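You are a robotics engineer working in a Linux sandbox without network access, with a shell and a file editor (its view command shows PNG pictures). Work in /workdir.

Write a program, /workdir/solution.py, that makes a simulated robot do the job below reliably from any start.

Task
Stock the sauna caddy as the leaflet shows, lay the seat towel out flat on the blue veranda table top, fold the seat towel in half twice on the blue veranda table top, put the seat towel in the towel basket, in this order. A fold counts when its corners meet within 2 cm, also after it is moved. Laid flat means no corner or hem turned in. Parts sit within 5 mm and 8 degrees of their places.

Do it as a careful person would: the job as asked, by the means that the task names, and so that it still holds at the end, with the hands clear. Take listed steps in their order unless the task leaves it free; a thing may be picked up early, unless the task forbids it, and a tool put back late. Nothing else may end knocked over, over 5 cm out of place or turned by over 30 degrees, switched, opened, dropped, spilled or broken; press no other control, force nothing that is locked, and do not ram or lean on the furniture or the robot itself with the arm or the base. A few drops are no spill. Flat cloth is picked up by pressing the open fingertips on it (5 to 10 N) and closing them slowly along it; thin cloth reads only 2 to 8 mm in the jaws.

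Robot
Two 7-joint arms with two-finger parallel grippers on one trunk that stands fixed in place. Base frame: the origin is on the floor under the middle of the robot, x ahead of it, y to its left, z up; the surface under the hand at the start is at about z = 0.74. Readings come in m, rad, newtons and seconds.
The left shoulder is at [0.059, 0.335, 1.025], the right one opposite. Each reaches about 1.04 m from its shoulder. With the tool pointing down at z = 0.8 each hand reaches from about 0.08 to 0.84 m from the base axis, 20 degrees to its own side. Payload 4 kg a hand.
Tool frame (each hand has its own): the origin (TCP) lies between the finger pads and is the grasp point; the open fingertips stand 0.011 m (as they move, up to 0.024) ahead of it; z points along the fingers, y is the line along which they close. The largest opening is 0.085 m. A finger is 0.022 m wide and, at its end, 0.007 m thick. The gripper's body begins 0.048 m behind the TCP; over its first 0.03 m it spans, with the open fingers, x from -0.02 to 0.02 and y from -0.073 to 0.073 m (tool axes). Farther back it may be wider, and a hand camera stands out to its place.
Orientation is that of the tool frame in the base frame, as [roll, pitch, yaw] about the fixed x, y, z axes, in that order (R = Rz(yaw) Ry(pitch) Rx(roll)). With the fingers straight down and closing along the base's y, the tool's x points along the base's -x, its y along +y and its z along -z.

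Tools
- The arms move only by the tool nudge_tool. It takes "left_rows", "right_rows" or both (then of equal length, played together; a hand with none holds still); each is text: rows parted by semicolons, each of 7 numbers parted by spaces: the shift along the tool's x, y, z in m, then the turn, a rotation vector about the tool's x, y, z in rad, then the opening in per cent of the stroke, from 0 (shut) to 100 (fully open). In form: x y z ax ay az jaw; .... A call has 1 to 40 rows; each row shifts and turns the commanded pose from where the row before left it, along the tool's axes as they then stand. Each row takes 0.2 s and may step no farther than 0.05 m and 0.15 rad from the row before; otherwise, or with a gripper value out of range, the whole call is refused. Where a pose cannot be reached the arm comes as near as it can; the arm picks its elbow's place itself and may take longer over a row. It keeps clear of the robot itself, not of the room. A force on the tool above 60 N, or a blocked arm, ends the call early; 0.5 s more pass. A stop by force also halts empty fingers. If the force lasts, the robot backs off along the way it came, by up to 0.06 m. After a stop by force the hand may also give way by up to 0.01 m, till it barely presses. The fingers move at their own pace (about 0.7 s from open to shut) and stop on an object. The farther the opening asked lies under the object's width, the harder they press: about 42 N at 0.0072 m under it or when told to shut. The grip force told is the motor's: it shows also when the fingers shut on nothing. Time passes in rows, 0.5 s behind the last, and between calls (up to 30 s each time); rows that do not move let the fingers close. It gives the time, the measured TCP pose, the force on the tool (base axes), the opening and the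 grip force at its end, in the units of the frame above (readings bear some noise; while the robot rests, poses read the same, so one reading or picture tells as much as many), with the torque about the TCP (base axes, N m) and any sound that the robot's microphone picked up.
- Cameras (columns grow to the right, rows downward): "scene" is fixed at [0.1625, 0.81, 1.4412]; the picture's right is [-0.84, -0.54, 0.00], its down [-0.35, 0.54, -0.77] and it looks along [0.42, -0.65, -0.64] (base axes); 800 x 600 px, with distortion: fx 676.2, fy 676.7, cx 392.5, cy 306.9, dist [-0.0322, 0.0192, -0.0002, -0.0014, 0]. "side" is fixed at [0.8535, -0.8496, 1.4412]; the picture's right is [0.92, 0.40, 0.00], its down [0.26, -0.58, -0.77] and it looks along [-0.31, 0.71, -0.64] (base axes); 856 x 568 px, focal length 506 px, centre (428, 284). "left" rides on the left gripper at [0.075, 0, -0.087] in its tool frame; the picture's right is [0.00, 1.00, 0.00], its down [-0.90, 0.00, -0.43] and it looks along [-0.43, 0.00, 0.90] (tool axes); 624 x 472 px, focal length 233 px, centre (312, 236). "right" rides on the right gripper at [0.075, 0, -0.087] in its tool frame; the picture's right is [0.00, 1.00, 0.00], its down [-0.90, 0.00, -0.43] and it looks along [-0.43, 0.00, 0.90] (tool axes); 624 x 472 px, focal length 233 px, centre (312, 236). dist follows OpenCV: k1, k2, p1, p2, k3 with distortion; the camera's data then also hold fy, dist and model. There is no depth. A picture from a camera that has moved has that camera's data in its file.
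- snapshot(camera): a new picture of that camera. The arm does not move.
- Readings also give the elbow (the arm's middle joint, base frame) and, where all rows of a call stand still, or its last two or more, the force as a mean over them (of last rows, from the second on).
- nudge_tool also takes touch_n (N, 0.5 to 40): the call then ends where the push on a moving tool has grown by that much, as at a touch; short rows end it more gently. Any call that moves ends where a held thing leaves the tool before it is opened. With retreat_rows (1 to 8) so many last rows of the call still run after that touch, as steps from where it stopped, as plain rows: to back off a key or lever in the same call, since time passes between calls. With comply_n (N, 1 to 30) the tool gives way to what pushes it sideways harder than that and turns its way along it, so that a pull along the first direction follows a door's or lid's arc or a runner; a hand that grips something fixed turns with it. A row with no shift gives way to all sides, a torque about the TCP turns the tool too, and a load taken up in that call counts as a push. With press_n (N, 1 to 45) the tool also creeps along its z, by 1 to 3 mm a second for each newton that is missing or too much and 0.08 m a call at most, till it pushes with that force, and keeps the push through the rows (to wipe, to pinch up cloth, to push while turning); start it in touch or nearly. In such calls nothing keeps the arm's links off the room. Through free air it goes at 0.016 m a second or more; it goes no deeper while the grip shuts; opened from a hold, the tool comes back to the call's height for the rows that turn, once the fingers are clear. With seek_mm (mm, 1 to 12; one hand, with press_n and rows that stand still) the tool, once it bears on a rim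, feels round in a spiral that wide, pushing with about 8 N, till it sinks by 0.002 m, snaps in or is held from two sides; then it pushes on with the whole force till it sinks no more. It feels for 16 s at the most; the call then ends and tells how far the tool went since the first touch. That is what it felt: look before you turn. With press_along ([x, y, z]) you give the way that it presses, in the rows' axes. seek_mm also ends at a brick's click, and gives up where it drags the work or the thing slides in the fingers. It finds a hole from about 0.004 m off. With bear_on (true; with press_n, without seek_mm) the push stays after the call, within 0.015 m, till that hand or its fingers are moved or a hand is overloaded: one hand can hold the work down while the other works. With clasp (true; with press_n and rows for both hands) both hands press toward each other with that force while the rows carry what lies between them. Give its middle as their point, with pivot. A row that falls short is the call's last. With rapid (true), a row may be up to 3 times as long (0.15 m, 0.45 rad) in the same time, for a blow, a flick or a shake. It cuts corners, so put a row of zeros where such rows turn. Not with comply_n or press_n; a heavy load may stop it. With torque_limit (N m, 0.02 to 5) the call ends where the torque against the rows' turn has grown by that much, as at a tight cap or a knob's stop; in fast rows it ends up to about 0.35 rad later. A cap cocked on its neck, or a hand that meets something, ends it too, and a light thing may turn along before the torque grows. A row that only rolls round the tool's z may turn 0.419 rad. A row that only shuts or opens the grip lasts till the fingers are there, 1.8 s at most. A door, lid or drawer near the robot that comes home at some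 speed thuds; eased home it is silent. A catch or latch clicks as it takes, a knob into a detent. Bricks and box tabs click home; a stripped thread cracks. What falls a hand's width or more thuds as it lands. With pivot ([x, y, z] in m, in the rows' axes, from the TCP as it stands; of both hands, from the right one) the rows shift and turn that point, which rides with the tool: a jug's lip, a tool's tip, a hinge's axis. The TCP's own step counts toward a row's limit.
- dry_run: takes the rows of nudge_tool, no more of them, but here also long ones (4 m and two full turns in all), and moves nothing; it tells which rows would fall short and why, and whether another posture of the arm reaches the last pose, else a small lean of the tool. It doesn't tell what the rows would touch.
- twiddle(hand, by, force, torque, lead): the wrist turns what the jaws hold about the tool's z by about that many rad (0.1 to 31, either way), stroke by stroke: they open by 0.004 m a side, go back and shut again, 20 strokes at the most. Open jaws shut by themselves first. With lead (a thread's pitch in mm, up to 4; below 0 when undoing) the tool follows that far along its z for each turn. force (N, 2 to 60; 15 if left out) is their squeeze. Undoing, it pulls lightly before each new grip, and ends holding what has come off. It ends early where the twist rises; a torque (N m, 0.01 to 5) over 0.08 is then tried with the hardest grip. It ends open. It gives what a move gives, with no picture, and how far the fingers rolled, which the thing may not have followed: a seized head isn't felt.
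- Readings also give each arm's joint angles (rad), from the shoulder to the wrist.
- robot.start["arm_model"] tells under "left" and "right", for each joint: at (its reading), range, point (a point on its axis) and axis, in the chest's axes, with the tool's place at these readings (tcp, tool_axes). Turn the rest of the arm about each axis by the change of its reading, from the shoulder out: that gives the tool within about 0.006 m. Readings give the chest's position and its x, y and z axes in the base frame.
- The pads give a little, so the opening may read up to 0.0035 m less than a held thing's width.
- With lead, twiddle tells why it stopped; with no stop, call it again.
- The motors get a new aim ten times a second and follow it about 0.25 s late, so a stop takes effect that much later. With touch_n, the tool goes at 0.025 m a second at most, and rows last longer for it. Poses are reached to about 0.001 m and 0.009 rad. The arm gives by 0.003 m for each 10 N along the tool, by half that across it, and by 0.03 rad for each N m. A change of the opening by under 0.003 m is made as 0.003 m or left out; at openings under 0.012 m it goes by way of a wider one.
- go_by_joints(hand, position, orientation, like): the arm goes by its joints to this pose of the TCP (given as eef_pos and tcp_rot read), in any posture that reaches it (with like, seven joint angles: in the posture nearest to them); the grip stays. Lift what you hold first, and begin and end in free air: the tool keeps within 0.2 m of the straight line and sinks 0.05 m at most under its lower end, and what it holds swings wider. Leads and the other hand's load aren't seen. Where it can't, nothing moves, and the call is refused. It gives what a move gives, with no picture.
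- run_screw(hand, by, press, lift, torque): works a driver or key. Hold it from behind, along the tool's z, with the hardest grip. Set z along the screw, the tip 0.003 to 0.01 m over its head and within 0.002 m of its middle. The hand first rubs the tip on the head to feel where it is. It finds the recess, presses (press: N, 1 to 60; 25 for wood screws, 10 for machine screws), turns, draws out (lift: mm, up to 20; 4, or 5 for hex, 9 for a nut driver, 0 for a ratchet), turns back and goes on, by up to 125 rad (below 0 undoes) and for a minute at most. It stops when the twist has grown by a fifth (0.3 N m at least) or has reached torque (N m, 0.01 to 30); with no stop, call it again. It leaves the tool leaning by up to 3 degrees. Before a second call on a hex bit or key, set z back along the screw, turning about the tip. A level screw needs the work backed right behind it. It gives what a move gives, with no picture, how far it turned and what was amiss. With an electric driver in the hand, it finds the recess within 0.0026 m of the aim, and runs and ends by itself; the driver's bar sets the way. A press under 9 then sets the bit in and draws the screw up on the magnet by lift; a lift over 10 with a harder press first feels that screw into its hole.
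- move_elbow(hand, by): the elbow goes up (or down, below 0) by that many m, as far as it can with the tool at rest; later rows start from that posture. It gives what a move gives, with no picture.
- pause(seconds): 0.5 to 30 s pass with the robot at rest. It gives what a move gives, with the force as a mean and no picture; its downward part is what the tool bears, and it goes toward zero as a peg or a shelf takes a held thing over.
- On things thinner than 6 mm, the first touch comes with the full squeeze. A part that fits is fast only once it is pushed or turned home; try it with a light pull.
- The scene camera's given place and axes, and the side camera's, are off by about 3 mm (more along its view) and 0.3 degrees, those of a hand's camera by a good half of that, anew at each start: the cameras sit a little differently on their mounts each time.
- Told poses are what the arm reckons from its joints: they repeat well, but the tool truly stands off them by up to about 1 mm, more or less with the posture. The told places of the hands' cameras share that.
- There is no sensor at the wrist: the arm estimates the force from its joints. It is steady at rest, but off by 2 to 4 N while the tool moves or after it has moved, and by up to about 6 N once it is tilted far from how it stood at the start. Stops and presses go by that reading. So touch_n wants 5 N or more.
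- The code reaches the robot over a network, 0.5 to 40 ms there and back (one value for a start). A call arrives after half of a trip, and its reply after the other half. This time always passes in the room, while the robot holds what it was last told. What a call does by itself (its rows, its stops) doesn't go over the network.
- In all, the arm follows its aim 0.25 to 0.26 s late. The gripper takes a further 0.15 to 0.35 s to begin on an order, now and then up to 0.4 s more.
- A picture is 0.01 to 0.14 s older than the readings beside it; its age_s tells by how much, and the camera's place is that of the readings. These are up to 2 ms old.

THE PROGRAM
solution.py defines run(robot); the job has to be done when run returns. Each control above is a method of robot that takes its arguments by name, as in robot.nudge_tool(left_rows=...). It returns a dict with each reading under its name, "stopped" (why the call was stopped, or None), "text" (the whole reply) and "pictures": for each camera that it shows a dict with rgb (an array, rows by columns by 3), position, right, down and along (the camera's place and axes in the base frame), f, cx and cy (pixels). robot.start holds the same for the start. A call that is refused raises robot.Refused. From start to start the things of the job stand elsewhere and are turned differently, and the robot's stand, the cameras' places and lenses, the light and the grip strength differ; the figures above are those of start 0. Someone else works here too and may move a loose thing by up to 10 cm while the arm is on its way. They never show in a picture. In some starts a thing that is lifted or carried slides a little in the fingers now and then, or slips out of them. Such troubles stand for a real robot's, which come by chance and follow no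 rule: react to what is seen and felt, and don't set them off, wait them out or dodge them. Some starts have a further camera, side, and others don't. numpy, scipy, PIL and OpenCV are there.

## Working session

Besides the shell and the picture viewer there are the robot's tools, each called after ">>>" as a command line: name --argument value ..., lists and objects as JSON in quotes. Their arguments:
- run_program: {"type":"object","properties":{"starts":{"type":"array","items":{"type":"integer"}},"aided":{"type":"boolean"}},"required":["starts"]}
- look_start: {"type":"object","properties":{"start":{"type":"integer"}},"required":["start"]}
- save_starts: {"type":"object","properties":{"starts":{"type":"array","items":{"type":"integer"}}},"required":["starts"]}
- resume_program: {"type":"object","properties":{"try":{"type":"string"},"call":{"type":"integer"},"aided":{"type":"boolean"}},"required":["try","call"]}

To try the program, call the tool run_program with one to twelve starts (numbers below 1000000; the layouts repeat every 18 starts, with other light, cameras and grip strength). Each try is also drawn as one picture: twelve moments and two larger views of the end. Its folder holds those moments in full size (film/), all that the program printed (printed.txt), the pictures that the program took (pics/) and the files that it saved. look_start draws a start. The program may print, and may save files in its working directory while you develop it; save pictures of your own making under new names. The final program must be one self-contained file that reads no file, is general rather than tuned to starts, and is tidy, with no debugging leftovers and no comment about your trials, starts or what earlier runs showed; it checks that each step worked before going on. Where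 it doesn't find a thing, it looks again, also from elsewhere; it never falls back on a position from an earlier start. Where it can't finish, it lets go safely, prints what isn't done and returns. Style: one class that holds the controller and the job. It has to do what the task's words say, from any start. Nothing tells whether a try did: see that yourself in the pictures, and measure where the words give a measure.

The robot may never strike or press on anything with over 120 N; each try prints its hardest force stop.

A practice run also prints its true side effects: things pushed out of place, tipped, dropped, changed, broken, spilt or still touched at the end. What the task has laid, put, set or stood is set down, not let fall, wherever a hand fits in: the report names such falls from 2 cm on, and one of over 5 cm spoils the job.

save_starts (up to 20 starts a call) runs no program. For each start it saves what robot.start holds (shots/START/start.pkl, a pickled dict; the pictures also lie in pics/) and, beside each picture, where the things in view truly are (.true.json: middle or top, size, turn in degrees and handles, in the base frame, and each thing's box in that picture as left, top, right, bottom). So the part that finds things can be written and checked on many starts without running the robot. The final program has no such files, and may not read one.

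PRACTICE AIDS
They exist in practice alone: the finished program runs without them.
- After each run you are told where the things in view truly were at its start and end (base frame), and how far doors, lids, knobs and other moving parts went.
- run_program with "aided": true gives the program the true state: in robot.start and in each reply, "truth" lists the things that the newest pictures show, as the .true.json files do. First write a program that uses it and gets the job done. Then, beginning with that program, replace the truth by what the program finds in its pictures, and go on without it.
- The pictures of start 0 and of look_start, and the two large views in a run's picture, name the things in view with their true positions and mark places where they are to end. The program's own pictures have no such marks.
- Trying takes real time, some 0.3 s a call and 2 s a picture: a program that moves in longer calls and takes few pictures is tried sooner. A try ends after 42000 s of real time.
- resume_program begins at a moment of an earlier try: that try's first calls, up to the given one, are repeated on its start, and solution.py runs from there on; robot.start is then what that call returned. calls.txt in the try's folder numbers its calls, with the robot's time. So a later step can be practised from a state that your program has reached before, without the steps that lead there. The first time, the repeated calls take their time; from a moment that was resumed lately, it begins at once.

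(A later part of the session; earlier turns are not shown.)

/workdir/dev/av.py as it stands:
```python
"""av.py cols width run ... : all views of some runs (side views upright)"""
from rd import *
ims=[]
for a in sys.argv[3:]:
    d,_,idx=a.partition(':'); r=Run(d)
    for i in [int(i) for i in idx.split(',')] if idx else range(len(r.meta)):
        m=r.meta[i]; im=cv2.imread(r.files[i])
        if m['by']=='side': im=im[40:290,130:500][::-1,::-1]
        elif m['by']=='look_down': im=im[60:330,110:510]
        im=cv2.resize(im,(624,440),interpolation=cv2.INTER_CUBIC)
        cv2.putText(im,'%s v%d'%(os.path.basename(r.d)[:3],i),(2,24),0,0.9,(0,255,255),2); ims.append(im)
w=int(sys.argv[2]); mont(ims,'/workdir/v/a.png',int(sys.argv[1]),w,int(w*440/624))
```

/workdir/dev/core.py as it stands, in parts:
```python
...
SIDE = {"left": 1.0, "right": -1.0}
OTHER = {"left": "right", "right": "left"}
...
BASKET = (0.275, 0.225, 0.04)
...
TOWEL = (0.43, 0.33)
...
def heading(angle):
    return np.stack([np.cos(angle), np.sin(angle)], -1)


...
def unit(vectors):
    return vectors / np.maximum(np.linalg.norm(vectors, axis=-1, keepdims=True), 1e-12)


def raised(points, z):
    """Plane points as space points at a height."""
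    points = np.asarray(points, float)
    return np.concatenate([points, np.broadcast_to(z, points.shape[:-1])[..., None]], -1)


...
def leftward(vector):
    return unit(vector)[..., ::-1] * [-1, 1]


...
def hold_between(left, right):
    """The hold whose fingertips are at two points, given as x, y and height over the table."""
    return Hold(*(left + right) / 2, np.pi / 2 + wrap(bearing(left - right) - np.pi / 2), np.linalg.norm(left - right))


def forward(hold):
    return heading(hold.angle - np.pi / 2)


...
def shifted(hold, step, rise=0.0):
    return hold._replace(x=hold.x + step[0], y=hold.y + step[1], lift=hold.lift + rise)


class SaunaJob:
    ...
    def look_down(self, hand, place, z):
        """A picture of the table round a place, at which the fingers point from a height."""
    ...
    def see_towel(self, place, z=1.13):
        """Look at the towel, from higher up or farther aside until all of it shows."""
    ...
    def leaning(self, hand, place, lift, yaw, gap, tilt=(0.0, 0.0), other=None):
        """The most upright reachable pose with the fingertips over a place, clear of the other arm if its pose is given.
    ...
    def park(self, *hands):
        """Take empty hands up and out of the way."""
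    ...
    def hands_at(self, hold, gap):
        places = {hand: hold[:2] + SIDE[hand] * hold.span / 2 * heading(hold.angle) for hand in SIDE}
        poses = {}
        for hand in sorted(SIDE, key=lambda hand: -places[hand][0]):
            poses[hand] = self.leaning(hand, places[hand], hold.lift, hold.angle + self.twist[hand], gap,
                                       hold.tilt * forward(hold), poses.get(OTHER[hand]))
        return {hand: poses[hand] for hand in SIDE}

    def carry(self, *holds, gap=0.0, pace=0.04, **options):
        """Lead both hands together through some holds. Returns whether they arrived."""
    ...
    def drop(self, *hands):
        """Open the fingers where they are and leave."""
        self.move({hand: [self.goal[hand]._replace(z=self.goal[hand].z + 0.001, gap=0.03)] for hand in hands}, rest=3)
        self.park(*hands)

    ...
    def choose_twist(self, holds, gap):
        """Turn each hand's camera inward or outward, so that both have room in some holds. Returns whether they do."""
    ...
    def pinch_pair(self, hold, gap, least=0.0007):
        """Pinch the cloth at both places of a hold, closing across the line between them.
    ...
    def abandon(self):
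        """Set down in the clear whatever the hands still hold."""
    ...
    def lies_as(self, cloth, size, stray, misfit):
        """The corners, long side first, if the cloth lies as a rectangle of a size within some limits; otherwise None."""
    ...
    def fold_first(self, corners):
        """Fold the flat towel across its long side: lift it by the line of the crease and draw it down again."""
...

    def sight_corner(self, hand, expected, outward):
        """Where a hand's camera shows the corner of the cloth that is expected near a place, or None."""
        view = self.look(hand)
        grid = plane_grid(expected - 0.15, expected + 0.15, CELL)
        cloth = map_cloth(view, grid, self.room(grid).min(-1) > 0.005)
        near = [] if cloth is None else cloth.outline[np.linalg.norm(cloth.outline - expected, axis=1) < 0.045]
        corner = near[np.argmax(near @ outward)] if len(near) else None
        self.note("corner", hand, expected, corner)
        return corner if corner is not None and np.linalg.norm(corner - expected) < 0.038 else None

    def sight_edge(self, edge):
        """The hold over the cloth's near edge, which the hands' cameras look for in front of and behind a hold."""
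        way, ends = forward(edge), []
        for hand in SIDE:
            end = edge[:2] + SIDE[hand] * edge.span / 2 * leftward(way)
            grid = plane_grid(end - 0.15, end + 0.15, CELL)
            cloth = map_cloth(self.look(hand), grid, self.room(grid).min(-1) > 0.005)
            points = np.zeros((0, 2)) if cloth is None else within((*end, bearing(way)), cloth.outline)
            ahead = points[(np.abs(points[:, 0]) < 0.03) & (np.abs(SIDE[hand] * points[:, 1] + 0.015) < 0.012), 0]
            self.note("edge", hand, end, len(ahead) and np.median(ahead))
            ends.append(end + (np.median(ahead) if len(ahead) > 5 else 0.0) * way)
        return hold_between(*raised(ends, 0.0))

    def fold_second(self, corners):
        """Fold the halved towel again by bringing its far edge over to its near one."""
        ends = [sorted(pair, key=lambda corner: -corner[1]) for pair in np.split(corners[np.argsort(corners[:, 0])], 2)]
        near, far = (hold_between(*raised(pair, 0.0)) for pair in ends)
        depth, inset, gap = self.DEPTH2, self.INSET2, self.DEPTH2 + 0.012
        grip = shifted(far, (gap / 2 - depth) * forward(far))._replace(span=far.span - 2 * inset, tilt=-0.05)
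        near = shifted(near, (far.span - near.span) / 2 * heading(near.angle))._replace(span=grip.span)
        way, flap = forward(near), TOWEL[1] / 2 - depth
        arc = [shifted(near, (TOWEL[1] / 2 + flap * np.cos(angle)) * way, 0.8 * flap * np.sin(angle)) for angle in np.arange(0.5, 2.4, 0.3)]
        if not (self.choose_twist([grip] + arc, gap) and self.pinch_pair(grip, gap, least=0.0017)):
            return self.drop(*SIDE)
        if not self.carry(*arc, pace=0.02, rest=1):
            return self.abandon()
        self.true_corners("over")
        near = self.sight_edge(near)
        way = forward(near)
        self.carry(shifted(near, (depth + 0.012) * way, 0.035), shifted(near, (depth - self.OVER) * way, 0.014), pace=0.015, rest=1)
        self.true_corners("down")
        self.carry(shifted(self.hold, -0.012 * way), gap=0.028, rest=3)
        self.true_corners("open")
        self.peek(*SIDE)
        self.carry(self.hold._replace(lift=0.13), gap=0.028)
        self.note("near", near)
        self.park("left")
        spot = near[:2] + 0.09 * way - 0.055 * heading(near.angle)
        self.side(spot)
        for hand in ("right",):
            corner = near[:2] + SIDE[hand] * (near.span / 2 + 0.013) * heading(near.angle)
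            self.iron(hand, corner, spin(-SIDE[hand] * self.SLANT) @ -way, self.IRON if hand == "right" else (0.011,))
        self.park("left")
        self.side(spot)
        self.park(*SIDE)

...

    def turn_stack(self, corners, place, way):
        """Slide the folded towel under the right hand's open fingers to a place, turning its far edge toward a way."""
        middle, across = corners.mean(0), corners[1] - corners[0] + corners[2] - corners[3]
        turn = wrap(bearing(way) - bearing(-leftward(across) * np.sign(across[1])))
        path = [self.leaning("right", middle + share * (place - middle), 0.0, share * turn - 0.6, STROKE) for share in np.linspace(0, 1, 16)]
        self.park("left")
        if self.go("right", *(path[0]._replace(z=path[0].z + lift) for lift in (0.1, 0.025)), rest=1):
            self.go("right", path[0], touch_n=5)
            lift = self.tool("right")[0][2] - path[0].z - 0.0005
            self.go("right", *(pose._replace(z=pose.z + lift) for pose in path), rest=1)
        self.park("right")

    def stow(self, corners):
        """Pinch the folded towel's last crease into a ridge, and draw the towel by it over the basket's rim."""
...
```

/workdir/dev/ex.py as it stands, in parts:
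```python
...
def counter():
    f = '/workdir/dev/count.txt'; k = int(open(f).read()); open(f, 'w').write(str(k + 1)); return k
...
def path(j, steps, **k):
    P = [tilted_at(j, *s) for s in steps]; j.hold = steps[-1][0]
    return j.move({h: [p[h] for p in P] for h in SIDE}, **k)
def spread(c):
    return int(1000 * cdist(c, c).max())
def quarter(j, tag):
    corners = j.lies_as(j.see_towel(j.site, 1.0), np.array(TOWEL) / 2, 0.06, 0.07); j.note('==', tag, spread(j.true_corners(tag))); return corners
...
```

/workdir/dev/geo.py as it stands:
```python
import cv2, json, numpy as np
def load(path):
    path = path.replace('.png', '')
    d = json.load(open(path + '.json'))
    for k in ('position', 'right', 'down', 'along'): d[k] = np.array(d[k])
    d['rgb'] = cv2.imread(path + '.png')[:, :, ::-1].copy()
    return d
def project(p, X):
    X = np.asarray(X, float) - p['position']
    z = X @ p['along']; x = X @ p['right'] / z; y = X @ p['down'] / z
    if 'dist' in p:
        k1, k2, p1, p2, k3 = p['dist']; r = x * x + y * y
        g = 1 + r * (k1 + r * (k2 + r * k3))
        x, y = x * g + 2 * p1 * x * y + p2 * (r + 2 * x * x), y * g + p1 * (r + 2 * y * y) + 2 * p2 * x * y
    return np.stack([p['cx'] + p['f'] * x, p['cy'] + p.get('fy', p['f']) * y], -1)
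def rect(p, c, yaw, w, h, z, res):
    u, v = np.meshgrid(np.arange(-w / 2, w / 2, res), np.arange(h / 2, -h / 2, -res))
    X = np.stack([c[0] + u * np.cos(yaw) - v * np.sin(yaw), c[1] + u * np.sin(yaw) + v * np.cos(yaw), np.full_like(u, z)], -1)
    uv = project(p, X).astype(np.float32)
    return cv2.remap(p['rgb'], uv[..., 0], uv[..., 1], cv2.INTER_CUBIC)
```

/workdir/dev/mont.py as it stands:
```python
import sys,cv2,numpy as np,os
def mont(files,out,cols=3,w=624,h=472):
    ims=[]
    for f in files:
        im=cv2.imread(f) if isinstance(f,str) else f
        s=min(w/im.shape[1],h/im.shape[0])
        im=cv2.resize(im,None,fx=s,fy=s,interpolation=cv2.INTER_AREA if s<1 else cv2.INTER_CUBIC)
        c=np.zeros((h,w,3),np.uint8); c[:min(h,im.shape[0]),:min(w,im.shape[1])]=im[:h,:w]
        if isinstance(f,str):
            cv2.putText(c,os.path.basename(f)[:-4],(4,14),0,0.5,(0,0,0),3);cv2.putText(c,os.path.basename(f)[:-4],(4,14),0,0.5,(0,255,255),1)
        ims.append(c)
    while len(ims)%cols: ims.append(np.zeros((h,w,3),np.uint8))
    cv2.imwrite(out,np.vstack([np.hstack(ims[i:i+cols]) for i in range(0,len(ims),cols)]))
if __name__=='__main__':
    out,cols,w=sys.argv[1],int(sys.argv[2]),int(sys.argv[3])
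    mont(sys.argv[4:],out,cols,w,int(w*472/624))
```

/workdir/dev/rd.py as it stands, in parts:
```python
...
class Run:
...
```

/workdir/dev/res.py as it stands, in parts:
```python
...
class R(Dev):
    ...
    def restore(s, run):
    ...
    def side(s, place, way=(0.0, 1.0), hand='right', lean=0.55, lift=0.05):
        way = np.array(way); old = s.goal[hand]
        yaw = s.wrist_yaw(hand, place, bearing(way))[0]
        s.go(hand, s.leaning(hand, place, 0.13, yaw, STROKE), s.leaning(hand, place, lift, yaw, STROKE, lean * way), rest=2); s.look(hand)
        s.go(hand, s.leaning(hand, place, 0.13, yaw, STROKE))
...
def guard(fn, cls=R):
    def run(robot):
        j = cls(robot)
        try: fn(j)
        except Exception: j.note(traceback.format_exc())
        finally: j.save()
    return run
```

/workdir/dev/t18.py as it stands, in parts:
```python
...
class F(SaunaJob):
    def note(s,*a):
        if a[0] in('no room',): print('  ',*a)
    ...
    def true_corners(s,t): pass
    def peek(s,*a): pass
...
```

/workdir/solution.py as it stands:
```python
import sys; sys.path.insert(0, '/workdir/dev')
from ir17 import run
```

View /workdir/v/a.png

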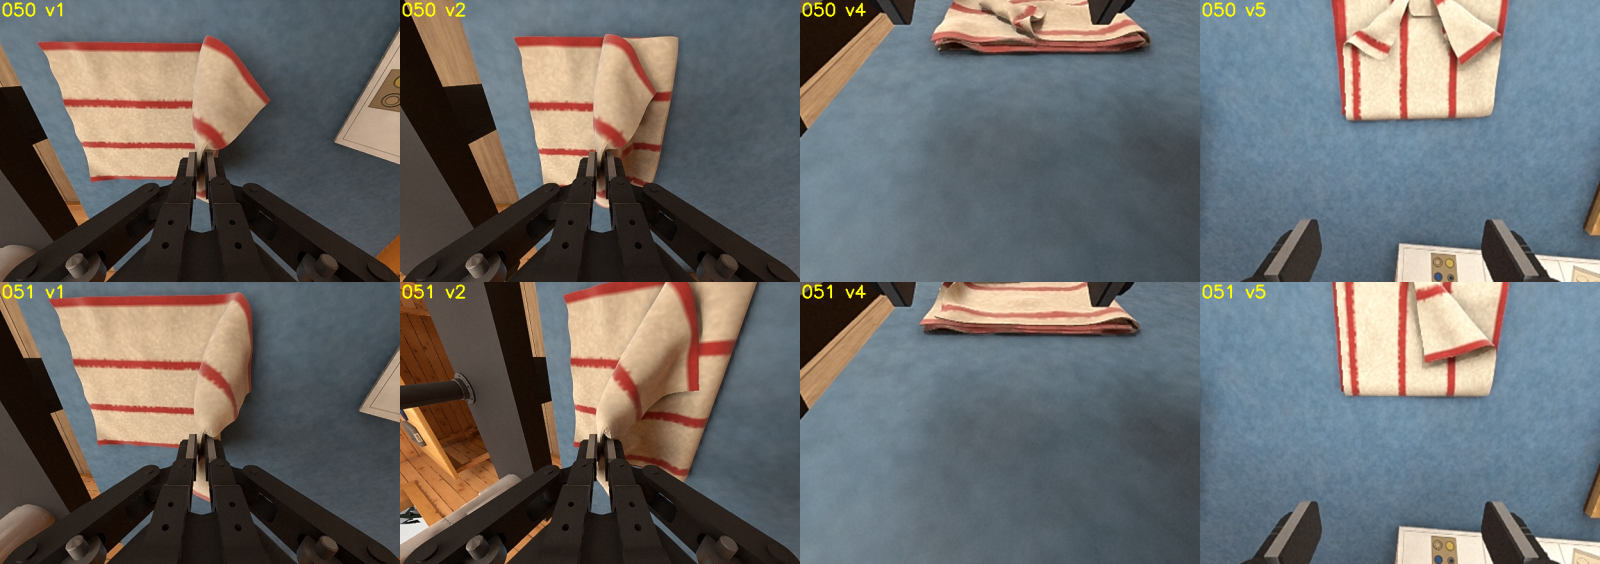

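```bash
cd /workdir; cp dev/core.py dev/core_051.py
python - <<'E'
import re
s=open('/workdir/dev/core.py').read()
a=s.index('    def sight_corner('); b=s.index('    def sight_edge(')
s=s[:a]+s[b:]
a=s.index('    def fold_second('); b=s.index('    def turn_stack(')
new='''    def fold_second(self, corners):
        """Fold the halved towel again by bringing its far edge over to its near one.

        The right hand grips some way from the loose corners, which then spring flat by themselves."""
        ends = [sorted(pair, key=lambda corner: -corner[1]) for pair in np.split(corners[np.argsort(corners[:, 0])], 2)]
        depth, gap = self.DEPTH2, self.DEPTH2 + 0.012
        near, far = (hold_between(*raised(right + np.outer((TOWEL[0] / 2 - 0.018, self.INSET2), unit(left - right)), 0.0))
                     for left, right in ends)
        grip = shifted(far, (gap / 2 - depth) * forward(far))._replace(tilt=-0.05)
        way, flap = forward(near), TOWEL[1] / 2 - depth
        arc = [shifted(near, (TOWEL[1] / 2 + flap * np.cos(angle)) * way, 0.85 * flap * np.sin(angle))
               ._replace(tilt=-self.LEAN2 * max(0.0, angle - 1.2) / 1.1) for angle in np.arange(0.5, 2.4, 0.3)]
        if not (self.choose_twist([grip] + arc, gap) and self.pinch_pair(grip, gap, least=0.0027)):
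            return self.drop(*SIDE)
        self.true_corners("pinched")
        if not self.carry(*arc, pace=0.03, rest=1):
            return self.abandon()
        self.true_corners("over")
        near = self.sight_edge(near)._replace(tilt=-self.LEAN2)
        way = forward(near)
        self.carry(shifted(near, (depth + 0.012) * way, 0.035), shifted(near, (depth - self.OVER) * way, 0.014), pace=0.015, rest=1)
        self.true_corners("down")
        self.carry(shifted(self.hold, -0.012 * way), gap=0.028, rest=3)
        self.true_corners("open")
        self.peek(*SIDE)
        self.carry(shifted(near, 0.0 * way, 0.02), gap=0.028, pace=0.012)
        self.carry(shifted(near, -0.01 * way, 0.13)._replace(tilt=0.0), gap=0.028)
        self.park("left")
        self.side(near[:2] + 0.06 * way - 0.11 * heading(near.angle))
        self.park(*SIDE)

'''
s=s[:a]+new+s[b:]
s=s.replace('''            poses[hand] = self.leaning(hand, places[hand], hold.lift, hold.angle + self.twist[hand], gap,
                                       hold.tilt * forward(hold), poses.get(OTHER[hand]))''','''            tilt = hold.tilt * forward(hold) - SIDE[hand] * 3 * max(0.0, 0.17 - hold.span) * heading(hold.angle)
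            poses[hand] = self.leaning(hand, places[hand], hold.lift, hold.angle + self.twist[hand], gap, tilt, poses.get(OTHER[hand]))''')
open('/workdir/dev/core.py','w').write(s)
E
cat > dev/ir14.py <<'E'
from ex import *
def main(j):
    j.restore('012_start11'); k = counter(); v = VARIANTS[k % len(VARIANTS)]
    j.__dict__.update(BASE); j.__dict__.update(v); j.note('VAR', v)
    if j.FIRST:
        corners = j.lies_as(j.see_towel(j.site), TOWEL, 0.03, 0.04); j.true_corners('flat')
        j.fold_first(corners)
    corners = j.lies_as(j.see_towel(j.site + (0.1, -0.08), 1.08), (TOWEL[1], TOWEL[0] / 2), 0.03, 0.04); j.true_corners('half')
    j.fold_second(corners)
    corners = quarter(j, 'fold')
    if not j.STOW: return
    inward = heading(j.basket[2] - np.pi / 2); way = unit(inward + (0, -1)); place = j.basket[:2] - BASKET[1] / 2 * inward - 0.16 * way
    j.turn_stack(corners, place, way)
    corners = j.lies_as(j.see_towel(place, 1.0), np.array(TOWEL) / 2, 0.06, 0.07); j.true_corners('turned')
    j.stow(corners)
    j.look_down('right', j.basket[:2], 0.95); j.note('== stowed', spread(j.true_corners('stowed')))
BASE = dict(LANDING=0.04, DEPTH2=0.048, INSET2=0.065, OVER=0.002, LEAN2=0.5, DEPTH3=0.05, LIFT3=0.062, STOW=False, FIRST=False)
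VARIANTS = [{}, dict(FIRST=True, STOW=True)]
run = guard(main)
E
echo 0 > dev/count.txt; sed -i 's/ir17/ir14/' solution.py; cat dev/t18.py; cat dev/fake.py | head -80
```

```text
"""fake run of folds and stow on the recorded layouts"""
from rd import *
import re, traceback
from fake import Fake
f = lambda t: np.array(t.split(), float)
class F(SaunaJob):
    def note(s,*a):
        if a[0] in('no room',): print('  ',*a)
    def tell(s,t): pass
    def true_corners(s,t): pass
    def peek(s,*a): pass
    def scene(s): pass
    def sight_edge(s,e): return e
    def move(s,paths,**kw):
        old=dict(s.goal); ok=super().move(paths,**kw); who=sys._getframe(2).f_code.co_name+'<'+sys._getframe(3).f_code.co_name
        full={h:[old[h]]+list(paths.get(h,[old[h]]*len(next(iter(paths.values()))))) for h in SIDE}
        fine={h:[Pose(*(np.array(a)+t*(np.array(b)-a))) for a,b in zip(full[h],full[h][1:]) for t in ((1,) if len(full[h])>10 else (0.25,0.5,0.75,1))] for h in SIDE}
        for h in paths:
            p=min(fine[h],key=lambda p:s.spare_reach(h,p))
            if s.spare_reach(h,p)<0.003: print('   reach',h,np.round(p,2),who)
            c=[s.clearance(p,box_points(hand_boxes(p.gap),0.03),s.obstacles(None)) if p.z<1.02 else 1 for p in fine[h]]
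            if min(c)<0.002: print('   clear',h,round(min(c),3),np.round(fine[h][np.argmin(c)],2),who)
            s.lean[h]=max(s.lean[h],*[np.hypot(p.pitch,p.roll) for p in fine[h] if p.z<0.8],0)
        a=list(map(s.apart,fine['left'],fine['right'])); k=np.argmin(a)
        if a[k]<0.015: print('   apart',round(a[k],3),who,np.round(fine['left'][k][:6],2),np.round(fine['right'][k][:6],2))
        return ok
import ir14
for k,v in ir14.BASE.items(): setattr(F,k,v)
for d in sorted(glob.glob('/workdir/runs/012*')):
    log=open(d+'/log.txt').read(); j=F(Fake())
    j.caddy=f(re.findall(r'calibrated \[(.*?)\]', log)[-1]); j.leaflet = f(re.findall(r'leaflet \[(.*?)\]', log)[-1]); j.basket = f(re.findall(r'basket \[(.*?)\]', log)[-1])
    j.front = float(re.findall(r'front ([\d.]+)', log)[-1]); j.site = f(re.findall(r'site \[(.*?)\]', log)[-1]); j.stocked=list(PARTS)
    out=[]
    try:
        j.lean={h:0 for h in SIDE}; j.home('left'); j.home('right')
        for step,size in ((j.fold_first,TOWEL[::-1]),(j.fold_second,(TOWEL[1],TOWEL[0]/2))):
            j.lean={h:0 for h in SIDE}; r=step(j.site+SQUARE[[1,2,3,0]]*size); out.append((r,[round(j.twist[h]/np.pi) for h in SIDE],[round(float(v),2) for v in j.lean.values()]))
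    except Exception: traceback.print_exc(); break
    print(d[-7:],j.site,out)
"""A stand-in robot that follows the rows exactly and shows a recorded picture: finds plain bugs before a real try."""
from rd import *
import types
class Fake:
    class Refused(Exception): pass
    def __init__(s):
        s.start = pickle.load(open('/workdir/shots/0/start.pkl', 'rb')); s.st = {k: v for k, v in s.start.items() if k not in ('pictures',)}
        s.st.update(stopped=None, text='')
    def nudge_tool(s, **kw):
        n = set()
        for h in SIDE:
            if h + '_rows' in kw:
                p = np.array(s.st[h + '_eef_pos'], float); R = Rotation.from_euler('xyz', s.st[h + '_tcp_rot'])
                rows = np.array([r.split() for r in kw[h + '_rows'].split(';')], float); n.add(len(rows)); assert len(rows) <= 40
                for r in rows:
                    assert np.linalg.norm(r[:3]) <= 0.05 and np.linalg.norm(r[3:6]) <= 0.15, r
                    p = p + R.apply(r[:3]); R = R * Rotation.from_rotvec(r[3:6])
                s.st.update({h + '_eef_pos': list(p), h + '_tcp_rot': list(R.as_euler('xyz')), h + '_gripper_width': max(0.005, r[6] * 0.00085)})
        assert len(n) == 1
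        return dict(s.st)
    def go_by_joints(s, hand, position, orientation, like):
        s.st.update({hand + '_eef_pos': position, hand + '_tcp_rot': orientation}); return dict(s.st)
    def pause(s, **kw): return dict(s.st)
    def snapshot(s, camera):
        return dict(s.st, pictures={camera: s.start['pictures'][camera]})
```

>>> resume_program --try "033_start11" --call 248 --aided true

```text
start 11: the program ran to its end; ended at 493 s after 38 calls; force stops 0; side effects: none; picture: runs/052_start11/film.png
truly, at the start (base frame, m): sauna caddy middle [0.518, 0.431, 0.751], turned -89.0 degrees; brown scent bottle middle [0.473, 0.252, 0.785], turned -10.0 degrees; green scent bottle middle [0.456, 0.054, 0.785], turned 76.0 degrees; grey scent bottle middle [0.583, 0.138, 0.785], turned 20.0 degrees; foot balm pot middle [0.299, 0.191, 0.766], turned 135.0 degrees; round yellow soap middle [0.364, 0.019, 0.758], turned -65.0 degrees; round bath brush middle [0.482, 0.181, 0.773], turned -59.0 degrees; berry cordial can middle [0.591, 0.212, 0.786], turned 46.0 degrees; berry cordial can middle [0.641, -0.006, 0.786], turned 26.0 degrees; seat towel middle [0.446, -0.115, 0.759], its own corners [[0.456, -0.01, 0.741], [0.511, -0.158, 0.741], [0.392, -0.23, 0.742], [0.347, -0.063, 0.756]], 27% lying open; blue veranda table top top [0.62, -0.05, 0.74], turned -90.0 degrees; towel basket top [0.538, -0.43, 0.745], turned -114.0 degrees; towel basket middle [0.538, -0.43, 0.76], turned -114.0 degrees; sauna caddy leaflet middle [0.83, 0.223, 0.873], turned -95.0 degrees
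truly, at the end (base frame, m): sauna caddy middle [0.518, 0.431, 0.751], turned -89.0 degrees; brown scent bottle middle [0.561, 0.468, 0.793], turned -92.0 degrees; green scent bottle middle [0.563, 0.397, 0.793], turned 136.0 degrees; grey scent bottle middle [0.483, 0.466, 0.793], turned 19.0 degrees; foot balm pot middle [0.484, 0.395, 0.774], turned 135.0 degrees; round yellow soap middle [0.405, 0.463, 0.766], turned -65.0 degrees; round bath brush middle [0.407, 0.393, 0.781], turned -59.0 degrees; berry cordial can middle [0.639, 0.399, 0.794], turned 39.0 degrees; berry cordial can middle [0.637, 0.47, 0.794], turned 25.0 degrees; seat towel middle [0.386, 0.048, 0.745], its own corners [[0.314, -0.06, 0.741], [0.313, -0.064, 0.748], [0.3, -0.053, 0.747], [0.312, -0.047, 0.752]], 27% lying open; blue veranda table top top [0.62, -0.05, 0.74], turned -90.0 degrees; towel basket top [0.538, -0.43, 0.745], turned -114.0 degrees; towel basket middle [0.538, -0.43, 0.76], turned -114.0 degrees
```

```bash
cd /workdir; for r in 052; do tail -n +6 runs/${r}_start11/log.txt | grep -v touch | cut -c1-220; done; python dev/av.py 4 400 052_start11
```

```text
[0 v-1 t429 r0] VAR {}
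[4 v1 t433 r3] sheet [10.  4. -2.  4.] stray 5.6 area 1.043
[5 v1 t433 r4] C half [[324, -54, 1], [326, -56, 16], [653, -54, 19], [660, -50, 7]] 0.76
[12 v1 t456 r35] shut [(0.0086, [3.7, 0.9, 5.8]), (0.0068, [4.3, -1.4, 7.9])]
[13 v1 t458 r47] eased [0.0079, 0.0061]
[16 v3 t458 r50] C pinched [[322, -56, 0], [324, -57, 16], [636, -46, 34], [643, -38, 20]] 0.775
[18 v3 t462 r67] C over [[322, -56, 0], [324, -57, 16], [446, -46, 78], [444, -35, 66]] 0.837
[19 v4 t462 r68] edge left [0.3282 0.1372] -0.005831916363623723
[20 v5 t462 r69] edge right [0.3249 0.0053] 0
[22 v5 t464 r81] C down [[321, -56, 0], [324, -57, 18], [406, -40, 14], [408, -29, 7]] 0.777
[24 v5 t465 r87] C open [[314, -60, 0], [315, -62, 15], [358, -52, 28], [375, -45, 24]] 0.769
[37 v10 t493 r110] sheet [ 4.  2. 11. 16.] stray 10.9 area 1.101
[38 v10 t493 r111] C fold [[314, -60, 0], [313, -64, 7], [300, -53, 6], [312, -47, 11]] 0.765
[38 v10 t493 r111] == fold 17
```

View /workdir/v/a.png

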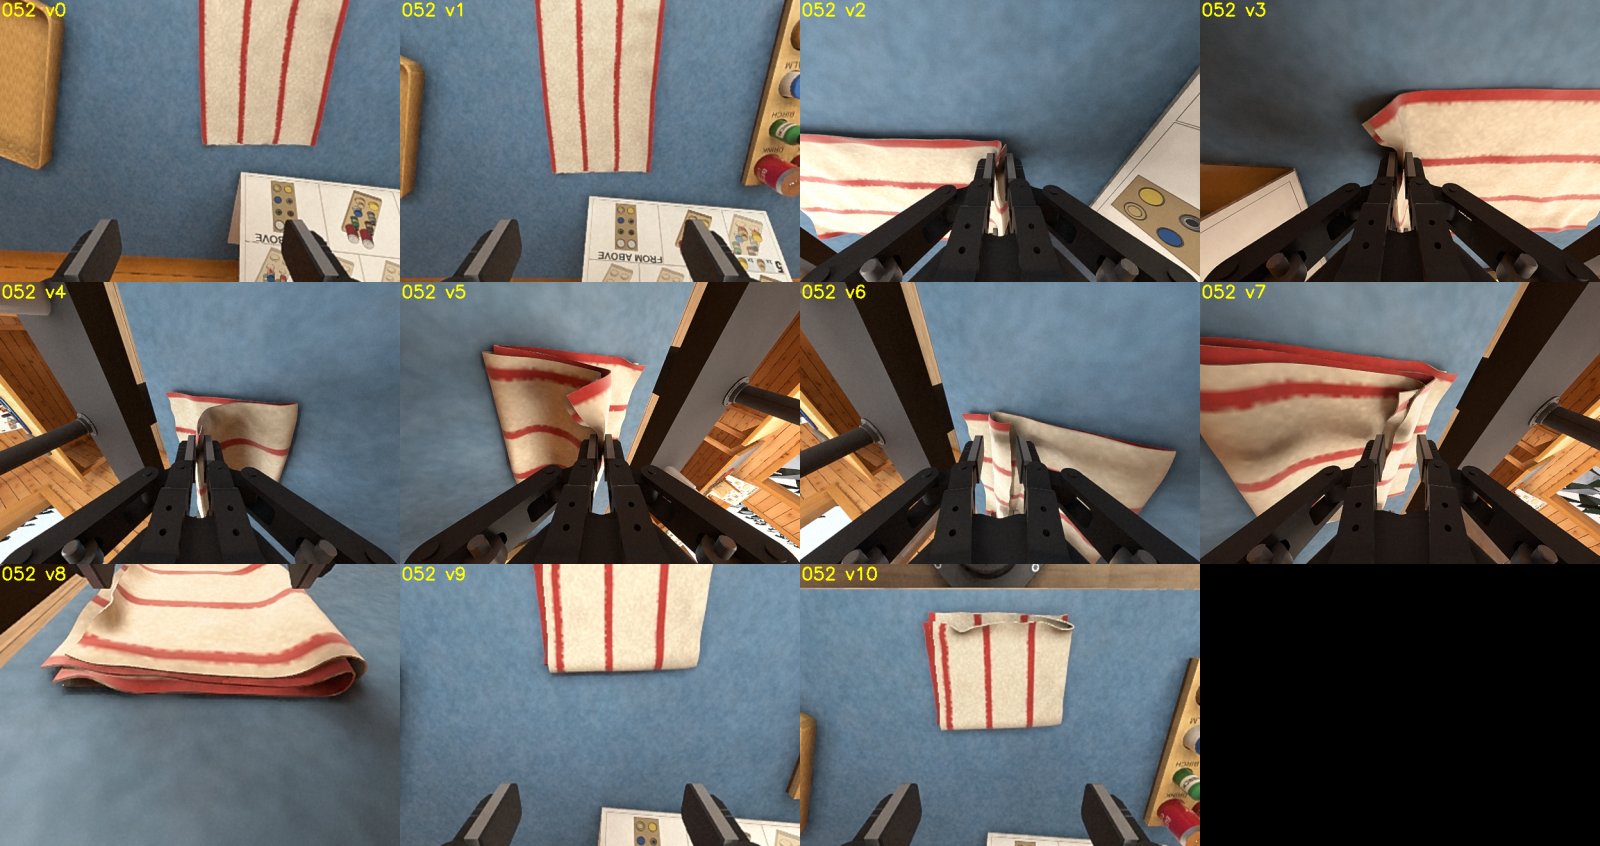

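```bash
cd /workdir; python - <<'E'
s=open('/workdir/dev/core.py').read()
a=s.index('    def sight_edge('); b=s.index('    def fold_second(')
s=s[:a]+s[b:]
s=s.replace('''        near = self.sight_edge(near)._replace(tilt=-self.LEAN2)
        way = forward(near)
''','''        near = near._replace(tilt=-self.LEAN2)
''')
s=s.replace('''        way, flap = forward(near), TOWEL[1] / 2 - depth
        arc = [shifted(near, (TOWEL[1] / 2 + flap * np.cos(angle)) * way, 0.85 * flap * np.sin(angle))
''','''        way, flap = forward(near), TOWEL[1] / 2 - depth
        near = shifted(near, -self.ASIDE * leftward(way))
        arc = [shifted(near, (TOWEL[1] / 2 + flap * np.cos(angle)) * way, 0.85 * flap * np.sin(angle))
''')
open('/workdir/dev/core.py','w').write(s)
s=open('/workdir/dev/ir14.py').read()
s=s.replace("OVER=0.002,","OVER=-0.004, ASIDE=0.008,").replace("VARIANTS = [{}, dict(FIRST=True, STOW=True)]","VARIANTS = [dict(FIRST=True, STOW=True)]")
open('/workdir/dev/ir14.py','w').write(s)
E
echo 0 > dev/count.txt
```

```text
(no output)
```

>>> resume_program --try "015_start11" --call 224 --aided true

```text
start 11: the program ran to its end; ended at 532 s after 80 calls; force stops 0; side effects: none; picture: runs/053_start11/film.png
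truly, at the start (base frame, m): sauna caddy middle [0.518, 0.431, 0.751], turned -89.0 degrees; brown scent bottle middle [0.473, 0.252, 0.785], turned -10.0 degrees; green scent bottle middle [0.456, 0.054, 0.785], turned 76.0 degrees; grey scent bottle middle [0.583, 0.138, 0.785], turned 20.0 degrees; foot balm pot middle [0.299, 0.191, 0.766], turned 135.0 degrees; round yellow soap middle [0.364, 0.019, 0.758], turned -65.0 degrees; round bath brush middle [0.482, 0.181, 0.773], turned -59.0 degrees; berry cordial can middle [0.591, 0.212, 0.786], turned 46.0 degrees; berry cordial can middle [0.641, -0.006, 0.786], turned 26.0 degrees; seat towel middle [0.446, -0.115, 0.759], its own corners [[0.456, -0.01, 0.741], [0.511, -0.158, 0.741], [0.392, -0.23, 0.742], [0.347, -0.063, 0.756]], 27% lying open; blue veranda table top top [0.62, -0.05, 0.74], turned -90.0 degrees; towel basket top [0.538, -0.43, 0.745], turned -114.0 degrees; towel basket middle [0.538, -0.43, 0.76], turned -114.0 degrees; sauna caddy leaflet middle [0.83, 0.223, 0.873], turned -95.0 degrees
truly, at the end (base frame, m): sauna caddy middle [0.518, 0.431, 0.751], turned -89.0 degrees; brown scent bottle middle [0.561, 0.468, 0.793], turned -92.0 degrees; green scent bottle middle [0.563, 0.397, 0.793], turned 136.0 degrees; grey scent bottle middle [0.483, 0.466, 0.793], turned 19.0 degrees; foot balm pot middle [0.484, 0.395, 0.774], turned 135.0 degrees; round yellow soap middle [0.405, 0.463, 0.766], turned -65.0 degrees; round bath brush middle [0.407, 0.393, 0.781], turned -59.0 degrees; berry cordial can middle [0.639, 0.399, 0.794], turned 39.0 degrees; berry cordial can middle [0.637, 0.47, 0.794], turned 25.0 degrees; seat towel middle [0.529, -0.43, 0.75], its own corners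 [[0.492, -0.306, 0.754], [0.476, -0.312, 0.751], [0.469, -0.311, 0.754], [0.468, -0.329, 0.754]], 26% lying open; blue veranda table top top [0.62, -0.05, 0.74], turned -90.0 degrees; towel basket top [0.538, -0.43, 0.745], turned -114.0 degrees; towel basket middle [0.538, -0.43, 0.76], turned -114.0 degrees
```

```bash
cd /workdir; for r in 053; do tail -n +6 runs/${r}_start11/log.txt | grep -v touch | cut -c1-220; done; python dev/av.py 5 320 053_start11
```

```text
[0 v-1 t392 r0] VAR {'FIRST': True, 'STOW': True}
[2 v0 t393 r1] sheet [-1.  2.  5.  1.] stray 5.3 area 1.018
[3 v0 t393 r2] C flat [[320, 268, 3], [321, -161, 9], [653, -158, 8], [655, 273, 3]] 0.751
[10 v0 t410 r20] shut [(0.0025, [1.7, -0.5, 7.4]), (0.0025, [3.2, -0.1, 4.0])]
[11 v0 t413 r26] eased [0.0025, 0.0025]
[14 v2 t417 r38] hung True [0.0025, 0.0025]
[15 v2 t417 r39] C hung [[321, -97, 5], [333, -125, 9], [647, -119, 5], [657, -98, 6]] 0.961
[25 v6 t431 r64] sheet [ 8.  5. -1.  2.] stray 5.4 area 1.041
[26 v6 t431 r64] C half [[322, -57, 2], [325, -61, 13], [654, -61, 20], [659, -58, 6]] 0.761
[33 v6 t454 r95] shut [(0.0076, [3.3, 0.1, 7.5]), (0.0079, [4.7, -0.3, 6.2])]
[34 v6 t457 r105] eased [0.0065, 0.005]
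[37 v8 t457 r107] C pinched [[322, -53, 1], [326, -57, 13], [638, -50, 33], [638, -42, 26]] 0.774
[39 v8 t460 r123] C over [[322, -53, 2], [325, -57, 13], [448, -58, 75], [445, -49, 70]] 0.837
[41 v8 t462 r132] C down [[321, -53, 2], [324, -57, 14], [399, -63, 10], [404, -54, 10]] 0.777
[43 v8 t464 r137] C open [[312, -53, 2], [314, -57, 14], [374, -66, 22], [390, -56, 22]] 0.766
[54 v12 t490 r158] sheet [ 4.  6. 13.  8.] stray 7.6 area 1.097
[55 v12 t490 r158] C fold [[312, -53, 0], [312, -59, 6], [311, -66, 6], [329, -62, 10]] 0.763
[55 v12 t490 r158] == fold 21
[62 v13 t509 r189] sheet [ 8.  7. 15.  6.] stray 5.9 area 1.109
[63 v13 t509 r189] C turned [[533, -61, 0], [527, -60, 5], [520, -58, 6], [520, -76, 10]] 0.762
[67 v13 t520 r218] shut [(0.014, [1.9, -2.8, 9.0])]
[68 v13 t524 r234] eased [0.0112]
[70 v14 t524 r235] C pinched [[539, -50, 0], [533, -49, 4], [526, -47, 5], [526, -64, 9]] 0.78
[72 v14 t526 r245] C rim [[539, -192, 0], [533, -191, 5], [526, -189, 7], [525, -209, 9]] 0.831
[75 v15 t528 r257] C in [[493, -303, 13], [478, -308, 10], [471, -307, 13], [470, -326, 14]] 0.782
[80 v16 t532 r267] C stowed [[492, -306, 13], [476, -312, 10], [469, -311, 13], [468, -329, 13]] 0.776
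[80 v16 t532 r267] == stowed 33
```

View /workdir/v/a.png

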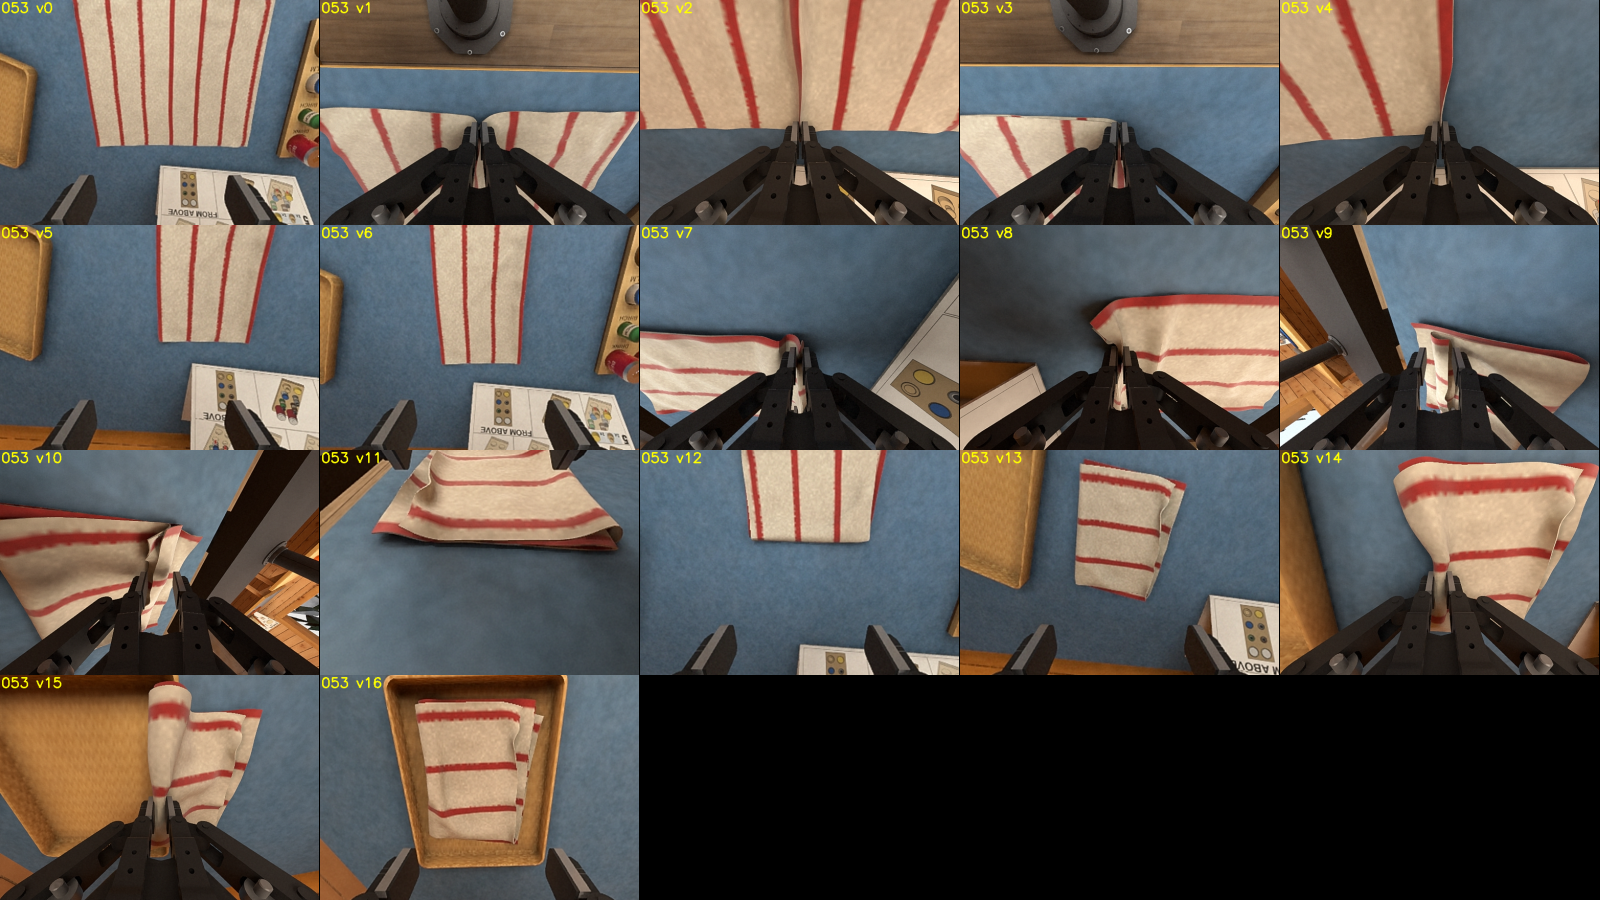

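```bash
cd /workdir; python - <<'E'
import sys; sys.path.insert(0,'/workdir/dev')
from rd import *
ims=[]
for d in ('051_start11','052_start11','053_start11'):
    r=Run(d)
    for i,m in enumerate(r.meta):
        if m['by']=='side':
            im=cv2.imread(r.files[i])
            im=cv2.resize(im[170:320,310:480][::-1,::-1],None,fx=3.4,fy=3.4,interpolation=cv2.INTER_CUBIC); ims.append(np.clip(255*(im/255)**1.3,0,255).astype(np.uint8))
mont(ims,'/workdir/v/a.png',3,520,459)
E
```

```text
(no output)
```

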